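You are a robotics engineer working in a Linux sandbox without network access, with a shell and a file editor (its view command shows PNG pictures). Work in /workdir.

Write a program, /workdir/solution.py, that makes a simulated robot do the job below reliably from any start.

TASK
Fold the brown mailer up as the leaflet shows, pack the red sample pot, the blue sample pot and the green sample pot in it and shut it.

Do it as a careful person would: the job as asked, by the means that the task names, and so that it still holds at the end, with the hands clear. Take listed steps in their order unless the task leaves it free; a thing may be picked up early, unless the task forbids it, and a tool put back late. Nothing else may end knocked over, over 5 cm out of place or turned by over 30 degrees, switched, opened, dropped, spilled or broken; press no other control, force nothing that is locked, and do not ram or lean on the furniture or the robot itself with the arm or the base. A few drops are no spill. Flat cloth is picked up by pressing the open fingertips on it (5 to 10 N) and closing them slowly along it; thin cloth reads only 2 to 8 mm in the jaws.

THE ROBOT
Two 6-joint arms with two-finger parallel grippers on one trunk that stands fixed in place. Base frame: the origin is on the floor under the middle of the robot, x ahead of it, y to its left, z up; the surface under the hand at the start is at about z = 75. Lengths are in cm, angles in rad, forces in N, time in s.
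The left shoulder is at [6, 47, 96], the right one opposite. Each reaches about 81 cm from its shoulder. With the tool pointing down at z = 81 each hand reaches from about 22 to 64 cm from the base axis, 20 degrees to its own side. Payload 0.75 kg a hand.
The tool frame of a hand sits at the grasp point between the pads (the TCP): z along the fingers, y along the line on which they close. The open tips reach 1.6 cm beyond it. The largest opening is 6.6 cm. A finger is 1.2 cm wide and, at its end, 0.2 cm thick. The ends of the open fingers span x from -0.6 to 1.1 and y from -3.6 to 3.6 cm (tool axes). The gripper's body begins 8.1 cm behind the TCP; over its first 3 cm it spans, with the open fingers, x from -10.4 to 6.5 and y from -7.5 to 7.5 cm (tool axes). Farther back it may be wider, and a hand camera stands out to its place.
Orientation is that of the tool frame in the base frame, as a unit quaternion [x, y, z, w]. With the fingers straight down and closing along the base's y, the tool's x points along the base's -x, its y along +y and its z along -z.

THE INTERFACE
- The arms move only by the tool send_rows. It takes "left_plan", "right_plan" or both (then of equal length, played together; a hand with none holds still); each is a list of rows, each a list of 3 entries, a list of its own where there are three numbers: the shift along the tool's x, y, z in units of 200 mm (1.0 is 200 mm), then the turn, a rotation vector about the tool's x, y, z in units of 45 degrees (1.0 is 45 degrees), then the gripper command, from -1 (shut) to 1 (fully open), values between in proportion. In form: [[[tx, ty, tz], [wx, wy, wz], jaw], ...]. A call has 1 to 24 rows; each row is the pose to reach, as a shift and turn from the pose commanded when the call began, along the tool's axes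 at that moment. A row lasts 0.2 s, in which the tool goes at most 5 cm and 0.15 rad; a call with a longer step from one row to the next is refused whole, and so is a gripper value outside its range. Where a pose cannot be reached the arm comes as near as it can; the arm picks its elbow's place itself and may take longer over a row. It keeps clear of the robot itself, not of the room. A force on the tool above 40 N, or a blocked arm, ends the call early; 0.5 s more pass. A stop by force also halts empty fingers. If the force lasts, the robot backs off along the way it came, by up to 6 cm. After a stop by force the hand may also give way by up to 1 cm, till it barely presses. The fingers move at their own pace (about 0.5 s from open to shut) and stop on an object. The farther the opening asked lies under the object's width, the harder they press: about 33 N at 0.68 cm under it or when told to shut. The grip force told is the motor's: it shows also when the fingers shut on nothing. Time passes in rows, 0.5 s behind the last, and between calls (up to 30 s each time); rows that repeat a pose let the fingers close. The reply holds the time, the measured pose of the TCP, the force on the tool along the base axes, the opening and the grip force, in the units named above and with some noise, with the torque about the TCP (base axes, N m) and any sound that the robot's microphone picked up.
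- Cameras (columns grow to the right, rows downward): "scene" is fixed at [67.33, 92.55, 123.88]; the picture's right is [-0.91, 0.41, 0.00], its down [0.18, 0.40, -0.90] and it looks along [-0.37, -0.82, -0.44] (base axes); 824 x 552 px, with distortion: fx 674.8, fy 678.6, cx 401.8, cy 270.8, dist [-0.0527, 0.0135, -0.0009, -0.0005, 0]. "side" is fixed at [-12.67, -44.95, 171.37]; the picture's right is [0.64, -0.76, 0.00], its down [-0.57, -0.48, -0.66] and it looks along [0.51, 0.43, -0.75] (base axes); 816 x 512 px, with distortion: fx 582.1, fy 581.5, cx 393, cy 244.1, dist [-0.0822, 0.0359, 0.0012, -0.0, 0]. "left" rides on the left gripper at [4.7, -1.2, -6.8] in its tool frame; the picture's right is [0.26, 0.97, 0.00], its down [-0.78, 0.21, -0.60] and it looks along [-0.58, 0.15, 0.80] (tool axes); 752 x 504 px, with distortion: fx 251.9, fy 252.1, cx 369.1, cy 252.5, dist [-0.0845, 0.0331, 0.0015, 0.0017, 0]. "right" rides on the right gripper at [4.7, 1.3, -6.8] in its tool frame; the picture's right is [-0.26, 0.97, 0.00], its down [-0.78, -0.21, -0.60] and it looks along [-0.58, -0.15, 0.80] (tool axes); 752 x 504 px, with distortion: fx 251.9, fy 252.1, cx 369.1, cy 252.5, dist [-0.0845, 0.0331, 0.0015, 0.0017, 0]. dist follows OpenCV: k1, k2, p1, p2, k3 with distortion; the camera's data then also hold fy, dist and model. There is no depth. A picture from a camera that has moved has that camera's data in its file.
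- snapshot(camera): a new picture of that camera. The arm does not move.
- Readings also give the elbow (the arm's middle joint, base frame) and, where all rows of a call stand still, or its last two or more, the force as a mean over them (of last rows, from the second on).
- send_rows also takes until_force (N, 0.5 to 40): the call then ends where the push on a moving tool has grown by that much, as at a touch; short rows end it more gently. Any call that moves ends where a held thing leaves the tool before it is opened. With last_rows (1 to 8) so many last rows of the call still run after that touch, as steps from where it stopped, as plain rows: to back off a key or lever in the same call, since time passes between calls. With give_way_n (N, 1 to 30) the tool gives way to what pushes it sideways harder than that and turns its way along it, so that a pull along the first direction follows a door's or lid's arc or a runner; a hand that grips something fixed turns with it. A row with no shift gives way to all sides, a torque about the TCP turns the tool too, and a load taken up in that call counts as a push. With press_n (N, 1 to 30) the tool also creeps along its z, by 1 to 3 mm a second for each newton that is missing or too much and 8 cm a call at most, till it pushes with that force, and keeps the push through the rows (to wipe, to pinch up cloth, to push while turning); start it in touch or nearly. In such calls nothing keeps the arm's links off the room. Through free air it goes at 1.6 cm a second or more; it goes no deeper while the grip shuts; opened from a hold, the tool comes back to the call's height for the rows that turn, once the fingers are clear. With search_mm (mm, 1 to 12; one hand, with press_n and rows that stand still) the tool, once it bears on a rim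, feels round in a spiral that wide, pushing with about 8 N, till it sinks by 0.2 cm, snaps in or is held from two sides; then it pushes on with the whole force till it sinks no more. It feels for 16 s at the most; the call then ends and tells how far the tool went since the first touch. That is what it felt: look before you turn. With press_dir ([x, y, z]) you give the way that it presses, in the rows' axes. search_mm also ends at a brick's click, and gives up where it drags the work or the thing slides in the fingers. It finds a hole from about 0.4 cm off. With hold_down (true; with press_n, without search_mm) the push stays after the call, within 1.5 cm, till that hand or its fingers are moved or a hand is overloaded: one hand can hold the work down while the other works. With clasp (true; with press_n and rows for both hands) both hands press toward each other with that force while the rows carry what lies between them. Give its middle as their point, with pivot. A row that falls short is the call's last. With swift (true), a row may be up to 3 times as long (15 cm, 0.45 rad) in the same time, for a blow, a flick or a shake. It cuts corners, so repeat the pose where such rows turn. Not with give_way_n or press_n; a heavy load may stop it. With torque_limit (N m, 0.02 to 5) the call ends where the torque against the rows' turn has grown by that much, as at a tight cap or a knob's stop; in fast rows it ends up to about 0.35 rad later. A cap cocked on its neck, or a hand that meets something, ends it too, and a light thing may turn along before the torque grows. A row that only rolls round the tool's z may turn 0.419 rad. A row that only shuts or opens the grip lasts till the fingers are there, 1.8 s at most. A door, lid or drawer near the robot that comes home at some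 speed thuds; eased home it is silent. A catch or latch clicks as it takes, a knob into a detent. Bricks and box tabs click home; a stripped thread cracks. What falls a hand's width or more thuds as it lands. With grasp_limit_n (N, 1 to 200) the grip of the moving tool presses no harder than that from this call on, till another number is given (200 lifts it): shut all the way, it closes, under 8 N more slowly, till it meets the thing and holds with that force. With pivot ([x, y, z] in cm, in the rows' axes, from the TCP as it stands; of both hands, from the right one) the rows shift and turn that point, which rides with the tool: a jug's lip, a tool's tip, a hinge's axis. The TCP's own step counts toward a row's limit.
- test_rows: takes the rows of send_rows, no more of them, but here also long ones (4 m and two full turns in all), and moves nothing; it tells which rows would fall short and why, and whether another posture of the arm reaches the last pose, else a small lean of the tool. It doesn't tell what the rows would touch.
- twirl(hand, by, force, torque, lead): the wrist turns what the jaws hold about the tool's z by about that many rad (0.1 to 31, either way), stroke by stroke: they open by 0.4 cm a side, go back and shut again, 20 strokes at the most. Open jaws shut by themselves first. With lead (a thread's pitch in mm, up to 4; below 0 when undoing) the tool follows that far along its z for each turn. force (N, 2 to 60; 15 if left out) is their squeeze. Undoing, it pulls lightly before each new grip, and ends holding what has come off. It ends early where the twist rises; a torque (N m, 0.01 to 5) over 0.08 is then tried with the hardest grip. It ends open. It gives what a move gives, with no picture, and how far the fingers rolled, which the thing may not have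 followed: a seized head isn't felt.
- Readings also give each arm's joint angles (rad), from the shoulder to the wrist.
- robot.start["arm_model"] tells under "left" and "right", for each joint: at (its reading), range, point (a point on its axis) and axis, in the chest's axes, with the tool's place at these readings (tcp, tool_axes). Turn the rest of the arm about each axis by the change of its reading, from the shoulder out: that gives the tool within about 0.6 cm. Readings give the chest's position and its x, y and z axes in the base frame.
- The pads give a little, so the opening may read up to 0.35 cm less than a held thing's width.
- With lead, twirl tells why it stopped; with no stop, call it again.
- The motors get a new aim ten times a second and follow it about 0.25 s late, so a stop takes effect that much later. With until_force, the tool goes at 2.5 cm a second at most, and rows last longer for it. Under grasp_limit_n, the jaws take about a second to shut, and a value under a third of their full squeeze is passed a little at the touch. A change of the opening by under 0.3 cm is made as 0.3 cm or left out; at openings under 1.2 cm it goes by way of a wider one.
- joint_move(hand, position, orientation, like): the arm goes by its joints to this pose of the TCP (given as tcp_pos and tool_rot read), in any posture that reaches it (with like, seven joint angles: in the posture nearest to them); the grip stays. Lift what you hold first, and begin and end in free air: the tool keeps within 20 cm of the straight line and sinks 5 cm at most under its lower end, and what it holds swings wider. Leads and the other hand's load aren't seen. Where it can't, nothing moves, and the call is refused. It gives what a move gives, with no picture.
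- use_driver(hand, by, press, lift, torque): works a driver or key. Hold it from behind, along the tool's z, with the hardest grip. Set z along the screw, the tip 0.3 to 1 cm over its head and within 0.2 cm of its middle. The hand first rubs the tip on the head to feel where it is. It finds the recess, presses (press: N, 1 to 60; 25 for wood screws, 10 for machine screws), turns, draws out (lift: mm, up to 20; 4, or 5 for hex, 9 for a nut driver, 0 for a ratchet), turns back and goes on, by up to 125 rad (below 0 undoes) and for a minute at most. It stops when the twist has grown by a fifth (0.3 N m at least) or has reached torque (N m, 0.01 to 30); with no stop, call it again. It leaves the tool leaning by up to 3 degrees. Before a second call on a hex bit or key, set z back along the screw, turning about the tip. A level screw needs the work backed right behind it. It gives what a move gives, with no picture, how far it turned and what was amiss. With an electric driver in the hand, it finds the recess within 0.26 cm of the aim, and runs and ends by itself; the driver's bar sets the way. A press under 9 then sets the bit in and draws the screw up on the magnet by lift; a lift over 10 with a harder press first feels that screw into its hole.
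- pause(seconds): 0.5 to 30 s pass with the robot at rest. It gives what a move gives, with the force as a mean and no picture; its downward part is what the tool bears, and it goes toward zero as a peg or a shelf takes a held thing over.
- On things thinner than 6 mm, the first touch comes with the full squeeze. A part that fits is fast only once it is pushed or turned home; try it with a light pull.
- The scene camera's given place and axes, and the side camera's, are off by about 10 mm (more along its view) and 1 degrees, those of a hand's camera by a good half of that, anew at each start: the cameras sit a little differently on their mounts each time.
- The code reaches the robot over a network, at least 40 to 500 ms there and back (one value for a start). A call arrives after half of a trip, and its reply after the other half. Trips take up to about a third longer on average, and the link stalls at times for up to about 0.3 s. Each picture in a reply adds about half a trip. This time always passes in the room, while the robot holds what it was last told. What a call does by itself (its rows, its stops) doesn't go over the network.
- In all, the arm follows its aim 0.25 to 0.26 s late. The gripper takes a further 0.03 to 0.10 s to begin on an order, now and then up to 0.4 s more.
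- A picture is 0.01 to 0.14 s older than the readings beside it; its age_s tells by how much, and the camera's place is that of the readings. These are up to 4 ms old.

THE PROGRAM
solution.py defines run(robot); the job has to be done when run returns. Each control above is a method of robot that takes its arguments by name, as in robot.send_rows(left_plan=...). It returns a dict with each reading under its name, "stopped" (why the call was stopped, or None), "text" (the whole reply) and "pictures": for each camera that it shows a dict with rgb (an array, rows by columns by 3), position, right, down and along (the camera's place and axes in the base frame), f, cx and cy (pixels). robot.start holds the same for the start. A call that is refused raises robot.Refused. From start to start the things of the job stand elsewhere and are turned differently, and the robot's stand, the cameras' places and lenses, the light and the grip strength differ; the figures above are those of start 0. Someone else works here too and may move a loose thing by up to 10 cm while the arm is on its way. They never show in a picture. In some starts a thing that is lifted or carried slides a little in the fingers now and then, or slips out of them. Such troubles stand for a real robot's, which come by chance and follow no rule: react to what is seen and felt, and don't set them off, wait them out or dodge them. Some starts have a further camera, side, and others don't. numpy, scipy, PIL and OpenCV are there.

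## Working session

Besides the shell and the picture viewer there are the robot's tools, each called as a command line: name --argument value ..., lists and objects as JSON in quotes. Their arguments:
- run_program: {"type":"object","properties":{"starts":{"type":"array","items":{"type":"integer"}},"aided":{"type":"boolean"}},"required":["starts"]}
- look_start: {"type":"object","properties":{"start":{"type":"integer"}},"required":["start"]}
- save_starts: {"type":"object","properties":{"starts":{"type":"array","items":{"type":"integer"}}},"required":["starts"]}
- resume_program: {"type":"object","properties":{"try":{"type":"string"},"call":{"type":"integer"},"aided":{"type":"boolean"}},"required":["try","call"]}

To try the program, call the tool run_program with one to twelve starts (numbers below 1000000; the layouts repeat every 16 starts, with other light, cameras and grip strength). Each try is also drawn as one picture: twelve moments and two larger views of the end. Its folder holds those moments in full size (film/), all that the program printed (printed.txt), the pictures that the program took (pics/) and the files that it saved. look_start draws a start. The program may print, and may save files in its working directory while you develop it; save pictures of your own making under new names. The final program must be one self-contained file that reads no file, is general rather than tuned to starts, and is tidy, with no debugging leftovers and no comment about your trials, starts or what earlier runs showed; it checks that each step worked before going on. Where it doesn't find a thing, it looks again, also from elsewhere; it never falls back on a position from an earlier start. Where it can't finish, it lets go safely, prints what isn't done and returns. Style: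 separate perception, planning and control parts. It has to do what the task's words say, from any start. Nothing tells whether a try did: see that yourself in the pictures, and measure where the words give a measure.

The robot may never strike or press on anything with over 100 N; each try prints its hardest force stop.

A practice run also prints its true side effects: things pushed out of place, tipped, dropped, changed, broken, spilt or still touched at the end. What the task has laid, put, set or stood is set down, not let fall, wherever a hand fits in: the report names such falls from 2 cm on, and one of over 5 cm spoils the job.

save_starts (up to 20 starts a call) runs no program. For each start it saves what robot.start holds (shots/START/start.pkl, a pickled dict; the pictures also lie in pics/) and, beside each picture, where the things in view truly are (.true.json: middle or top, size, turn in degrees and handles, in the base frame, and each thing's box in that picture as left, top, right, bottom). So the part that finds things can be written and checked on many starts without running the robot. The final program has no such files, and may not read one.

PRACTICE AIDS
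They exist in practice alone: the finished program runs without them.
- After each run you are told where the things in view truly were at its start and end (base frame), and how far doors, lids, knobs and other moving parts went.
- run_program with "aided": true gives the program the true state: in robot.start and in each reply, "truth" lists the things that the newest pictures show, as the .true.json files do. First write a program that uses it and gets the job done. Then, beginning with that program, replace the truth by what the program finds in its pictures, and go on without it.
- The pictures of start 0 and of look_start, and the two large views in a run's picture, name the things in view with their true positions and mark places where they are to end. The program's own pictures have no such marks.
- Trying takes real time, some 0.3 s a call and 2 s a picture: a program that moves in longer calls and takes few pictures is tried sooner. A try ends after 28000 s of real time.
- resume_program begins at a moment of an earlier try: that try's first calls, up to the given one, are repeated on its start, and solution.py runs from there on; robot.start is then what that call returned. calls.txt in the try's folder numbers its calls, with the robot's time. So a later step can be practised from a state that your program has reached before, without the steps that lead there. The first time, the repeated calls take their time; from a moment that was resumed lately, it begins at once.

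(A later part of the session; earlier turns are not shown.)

```bash
cd /workdir; wc -l src/*.py dev/*.py; cat solution.py; cat dev/harness.py
```

```text
   145 src/a_base.py
   242 src/b_model.py
   450 src/c_see.py
   661 src/d_plan.py
   245 src/e_move.py
   664 src/f_job.py
   134 dev/box.py
     4 dev/build.py
   127 dev/ctl.py
    99 dev/dry.py
    44 dev/dv.py
    25 dev/ed.py
    23 dev/evalv.py
   189 dev/harness.py
  2417 dev/job.py
   160 dev/lib.py
    29 dev/looks.py
    13 dev/mont.py
    11 dev/ov.py
    14 dev/plot.py
   112 dev/vis.py
  5808 total
import sys; sys.path.insert(0,'/workdir/dev')
from harness import *
def run(robot):
    go(robot,[limit(1500),fixing,watching]+steps(0,14,3),keep=True)
"""runs stages of the job with logging; saves a state after each for resuming"""
import sys,traceback
sys.path.insert(0,'/workdir/dev')
from dv import *
import job
TRUE={'front':'front wall','back':'back wall','lid':'lid','tuck':'tuck flap'}
for w in HANDS: TRUE.update({w+' back ear':w+' back ear',w+' front ear':w+' front ear',w+' wing':w+' lid wing',w+' outer':w+' outer wall',w+' top':w+' wall top',w+' inner':w+' inner wall'})
def short(k): return ''.join(x[0] for x in k.split()) if ' ' in k else k
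def angs(A): return ' '.join(f'{short(k)}={v:.0f}' for k,v in A.items() if abs(v)>1.4)
class Spy:
    def __init__(s,robot): s.r=robot; s.start=robot.start; s.Refused=robot.Refused; s.n=0; s.truth={}; s.t=0
    def __getattr__(s,name):
        def f(**kw):
            try: r=getattr(s.r,name)(**kw)
            except s.Refused as e:
                print('  REFUSED',name,str(e)[:80],*( [kw['hand'],G['job'].hands[kw['hand']].readings(),np.array(kw['like'])[JOINTS],'other',G['job'].room.other(G['job'].hands[kw['hand']]).readings()] if name=='joint_move' else [])); raise
            s.n+=1; s.t=r.get('time_s',s.t)
            for t in r.get('truth') or []: s.truth[t['name'].replace('brown mailer ','')]=t; t['n']=s.n
            if 'press_n' in kw and G.get('presstext',0)<2: G['presstext']=G.get('presstext',0)+1; print('  PRESS',r['text'][:600].replace('\n',' | '))
            if name!='snapshot':
                extra=[l for l in r['text'].split('\n') if l and not l.startswith(('left_','right_','chest','time_s','left joints','right joints','stopped','stops so far'))]
                if extra or r['stopped']: print(f'  [{s.n}] {name}',r['stopped'],[e[:150] for e in extra])
            return r
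        return f
G=dict(pic=0,verbose=False)
def tru():
    s=G['spy']; t=s.truth.get('brown mailer')
    if not t: return ''
    return f"TRUE {t['centre']} {t['yaw']+90} tilt{t['tilt']} "+angs({k:s.truth[v]['now'] for k,v in TRUE.items() if v in s.truth and 'now' in s.truth[v]})
def save(v,m,cam=None,tag=''):
    G['pic']+=1; cv2.imwrite(f"o{G['pic']:03d}.jpg",cv2.putText(draw(v,m,cam),f"{G['pic']} {tag}",(5,20),0,0.7,(255,255,0),2)[...,::-1])
def say(hand,tag=''):
    j=G['job']; M=j.mailer.place; R=M[:3,:3].T
    print(f"  [{G['spy'].n}] {tag} {hand.name[0]} tip",apply(inverse(M),hand.tip()[:3,3]).round(1),'err',(R@hand.error()).round(1),'felt',(R@hand.felt()).round(0),'w',hand.width())
def snap(*cams):
    j=G['job']
    for c in cams:
        v=j.view(j.hands[c]) if c in HANDS else j.link.view(c); save(v,j.mailer,tag=c)
    print('  ',tru())
def wrap(owner,name,after):
    f=getattr(owner,name)
    def g(*a,**k):
        r=f(*a,**k); after(r,*a,**k); return r
    setattr(owner,name,g)
def after_fit(f,views,guess,*a,**k):
    if sys._getframe(2).f_code.co_name not in ('find_blank','mailer_stays','locate_camera') and not G.get('allfits'): return
    if k.get('camera_slack') is LOOSE_CAMERA:
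        if f.match<=0.96 or f.edges<=110: print(f'  poor shot {f.match:.2f} {f.edges}'); save(views[0],f.mailer,f.cameras[0],'shot')
        return
    for v,c in zip(views,f.cameras): save(v,f.mailer,c)
    pickle.dump((views,guess,a,k),open(f"fit{G['pic']:03d}.pkl",'wb')) if G.get('keep') else None
    print(f"  [{G['spy'].n}] fit#{G['pic']} m={f.match:.2f} e={f.edges}",xyh(f.mailer.place).round(1),angs(f.mailer.angles),'|',tru())
def after_look(f,view,*a):
    save(view,f.mailer,f.cameras[0]); pickle.dump((view,a),open(f"look{G['pic']:03d}.pkl",'wb')) if G.get('keep') else None
    print(f"  [{G['spy'].n}] look#{G['pic']} m={f.match:.2f} e={f.edges}",xyh(f.mailer.place).round(1),'z%.1f'%(f.mailer.place[2,3]+0.15),'tilt',tilt(f.mailer.place),angs(f.mailer.angles),'|',tru())
def instrument():
    wrap(job,'fit_mailer',after_fit)
    wrap(job,'recognise',after_look)
    wrap(job,'fit_offsets',lambda r,*a: print('  offsets',*[np.degrees(o).round(1) for o in r[0].values()],xyh(r[1]),'misfit %.1f'%r[2].max(),'|',tru()))
    wrap(job.Room,'choose_place',lambda r,*a: print('  place',xyh(r[0])))
    wrap(job.Hand,'follow',lambda r,h,*a,**k: say(h,sys._getframe(2).f_code.co_name[:9]) if G['verbose'] else None)
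    wrap(job.Hand,'grip',lambda r,h: say(h,'grip F=%.0f'%h.read('grip_force')))
def go(robot,stages,state=None,verbose=False,keep=False):
    sys.stdout=open('log.txt','w',buffering=1); spy=G['spy']=Spy(robot); G['verbose']=verbose; G['keep']=keep; instrument()
    if state:
        j,spy.n,spy.truth=pickle.load(open(state,'rb')); j.link.robot=spy; j.link.reply=robot.start
    else: j=Job(spy)
    G['job']=j
    for i,st in enumerate(stages):
        t0=time.process_time()
        try: exec(st,dict(globals(),j=j,L=j.left,R=j.right)) if isinstance(st,str) else st(j)
        except Exception as e:
            tb=traceback.extract_tb(e.__traceback__); print('FAILED',st,repr(e),[f'{t.name}:{t.lineno}' for t in tb[2:]])
            j.link.robot=None; pickle.dump((j,spy.n,spy.truth),open('fail.pkl','wb')); j.link.robot=spy
            try: snap('scene')
            except Exception: pass
            return
        j.link.wait(0.5); j.link.robot=None; rep=j.link.reply; pickle.dump((j,spy.n,spy.truth),open(f's{spy.n}.pkl','wb')); j.link.robot=spy
        print(f'== {st if isinstance(st,str) else st.__name__} done: call {spy.n} t={spy.t:.0f} cpu={time.process_time()-t0:.0f}')
def tilt(T): return np.degrees(np.arcsin([T[2,0],T[2,1]])).round(1)
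def hs(h): print('   hand rot err',np.degrees(G['job'].mailer.place[:3,:3].T@difference(h.way.pose,h.tip())[3:]).round(1),'fit tilt',tilt(G['job'].mailer.place),'z %.1f'%G['job'].mailer.place[2,3],'w',h.width(),h.read('grip_force'))
def steps(first=0,last=99,tries=1):
    """the job's steps as stages"""
    def stage(i):
        def f(j):
            name,step=j.steps()[i]
            if tries==1: step()
            elif not j.attempt(step,tries): raise Trouble('gave up')
        f.__name__=f'step{i}'; return f
    return [stage(i) for i in range(first,min(last+1,15))]
wrap(job.Job,'leave_flap',lambda r,*a: None) if 0 else None
def before(owner,name,f0):
    f=getattr(owner,name)
    def g(*a,**k):
        f0(*a,**k); return f(*a,**k)
    setattr(owner,name,g)
def peek(j,h,*a):
    if G['verbose']: hs(h); snap('scene')
before(job.Job,'let_go',peek)
before(job.Hand,'let_up',lambda h: peek(None,h))
def watch(hand,ways,cams,every=2,**k):
    """follows a path in pieces, with pictures"""
    for i in range(0,len(ways),every): hand.follow(ways[i:i+every],**k); say(hand,f'w{i}'); snap(*cams)
_leave=job.Job.leave_flap
def leave_flap(h,ways):
    say(h,'pinched F=%.1f'%h.read('grip_force')); snap(h.name) if G['verbose'] else None
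    _leave(h,ways)
job.Job.leave_flap=staticmethod(leave_flap)
def lock_test(j,side):
    h=j.hand_on(side); snap(h.name); say(h,'before')
    h.squeeze(8); say(h,'sq F=%.1f'%h.read('grip_force')); snap(h.name)
    for f in (8,14,20,26):
        h.change(push=-f*UP,rest=3); say(h,f'push{f} F=%.1f'%h.read('grip_force')); snap(h.name)
    h.squeeze(200); say(h,'full F=%.1f'%h.read('grip_force')); snap(h.name)
    h.change(push=np.zeros(3)); j.let_go(h); j.look_from(side)
def tail(side):
    def f(j):
        j.roll_strip(side); assert j.mailer.rolled(side); j.room.mailer=j.mailer.folded(strip_shape(side,90,270))
        if not j.latched(side): j.press_strip(side); snap(j.hand_on(side).name)
    f.__name__=f'tail{side}'; return f
def loud(j): G['verbose']=True
def calm(j): G['verbose']=False
def log(h,tag):
    say(h,tag+' F=%.1f %s'%(h.read('grip_force'),h.read('contact_force'))); j=G['job']; save(j.view(h),j.mailer,tag=tag); T=G['spy'].truth
    print('       ',[T[k]['now'] for k in ('back wall',h.name+' back ear',h.name+' outer wall',h.name+' wall top',h.name+' inner wall')])
_change=job.Hand.change
def change(h,*a,**k):
    if sys._getframe(1).f_code.co_name=='settle': open('settle.txt','a').write(repr((G['spy'].n,h.name,h.q.tolist(),(h.q-h.joints()).tolist(),h.drift.tolist(),h.motors.tolist(),h.readings().tolist()))+'\n')
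    _change(h,*a,**k)
job.Hand.change=change
_settle=job.Hand.settle
def settle(h,tol=0.15):
    e0=h.error(); n=G['spy'].n; v=G['verbose']; G['verbose']=False; _settle(h,tol); G['verbose']=v; who=sys._getframe(1).f_code.co_name
    open('settle.txt','a').write(repr((-G['spy'].n,h.name,h.q.tolist(),(h.q-h.joints()).tolist(),h.drift.tolist(),h.motors.tolist(),h.readings().tolist()))+'\n')
    if np.linalg.norm(h.error())>0.4: print(f'  [{n}] settle {who} {e0.round(1)} -> {h.error().round(1)} in {G["spy"].n-n}')
job.Hand.settle=settle
def on_trouble(j):
    e=sys.exc_info()[1]; spy=G['spy']
    if e is None: return
    print(f'  !! [{spy.n}] t={spy.t:.0f}','>'.join(t.name for t in traceback.extract_tb(e.__traceback__)[1:]))
    j.link.robot=None; pickle.dump((j,spy.n,spy.truth),open(f't{spy.n}.pkl','wb')); j.link.robot=spy
    if j.mailer is not None: snap('scene')
    if spy.t>G.get('tmax',1e9): raise TimeoutError
before(job.Job,'clear_hands',on_trouble)
def limit(t):
    def tmax(j): G['tmax']=t
    return tmax
def brief():
    s=G['spy']; t=s.truth.get('brown mailer')
    return '' if not t else f"{t['centre'][:2]} {t['yaw']+90} t{t['tilt']} "+angs({k:s.truth[v]['now'] for k,v in TRUE.items() if v in s.truth and 'now' in s.truth[v]})
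def trace(r,link,control,**k):
    j=G.get('job')
    if j is None or j.mailer is None or control=='joint_move': return
    names=[]; f=sys._getframe(2)
    while f and len(names)<2:
        if f.f_code.co_filename.endswith('job.py') and f.f_code.co_name not in('follow','change','shift','play','wait'): names.append(f.f_code.co_name)
        f=f.f_back
    M=j.mailer.place; R=M[:3,:3].T; s=''
    for h in j.hands.values():
        if h.name+'_plan' in k: G['last']=h.name
    h=j.hands[G.get('last','left')]; v=lambda x,n=1: ' '.join(f'{a:.{n}f}' for a in x)
    open('trace.txt','a').write(f"{G['spy'].n} {'<'.join(names)} {h.name[0]} [{v(apply(inverse(M),h.tip()[:3,3]))}] e[{v(R@h.error())}] p[{v(R@h.way.push,0)}] w{h.width():.2f} F{h.read('grip_force'):.0f} f[{v(h.read('contact_force'),0)}] | {brief()}\n")
wrap(job.Link,'call',trace)
def true_angles():
    s=G['spy']; return {k:s.truth[v]['now'] for k,v in TRUE.items() if v in s.truth and 'now' in s.truth[v]}
def cheat(j): j.room.mailer=j.mailer.folded(true_angles())

def fixing(j):
    """gross errors of a look are told and put right"""
    rec=job.recognise
    def recognise(view,guesses,hinges,freedom):
        f=rec(view,guesses,hinges,freedom); s=G['spy']; A=f.mailer.angles
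        T={k:s.truth[v]['now'] for k,v in TRUE.items() if v in s.truth and 'now' in s.truth[v] and s.truth[v]['n']==s.n}
        bad={k:(round(A[k]),v) for k,v in T.items() if k in hinges and abs(A[k]-v)>(9 if k in('front','back') else 18) and not k.endswith(('top','inner'))}
        for w in HANDS:
            if w+' top' in hinges and w+' top' in T and w+' inner' in T and abs(A[w+' top']+A[w+' inner']-T[w+' top']-T[w+' inner'])>22:
                bad|={k:(round(A[k]),T[k]) for k in (w+' top',w+' inner')}
        if bad and f.match>0.95: print('  WRONG',bad); f=f._replace(mailer=f.mailer.folded({k:v for k,(_,v) in bad.items()}))
        return f
    job.recognise=recognise
def watching(j):
    """a picture at every other station of the back ears and the rolls"""
    fo=job.Hand.follow
    def follow(h,*a,**k):
        fo(h,*a,**k); f=sys._getframe(1)
        if f.f_code.co_name=='insist':
            G['st']=G.get('st',0)+1; up=f.f_back; top=up.f_back
            if G['st']%2 and (up.f_code.co_name=='roll_strip' or top.f_code.co_name=='push_ear' and top.f_locals['end']>0 and h.name=='right'): h.link.call('snapshot',camera='side' if 0 else h.name)
    job.Hand.follow=follow
```

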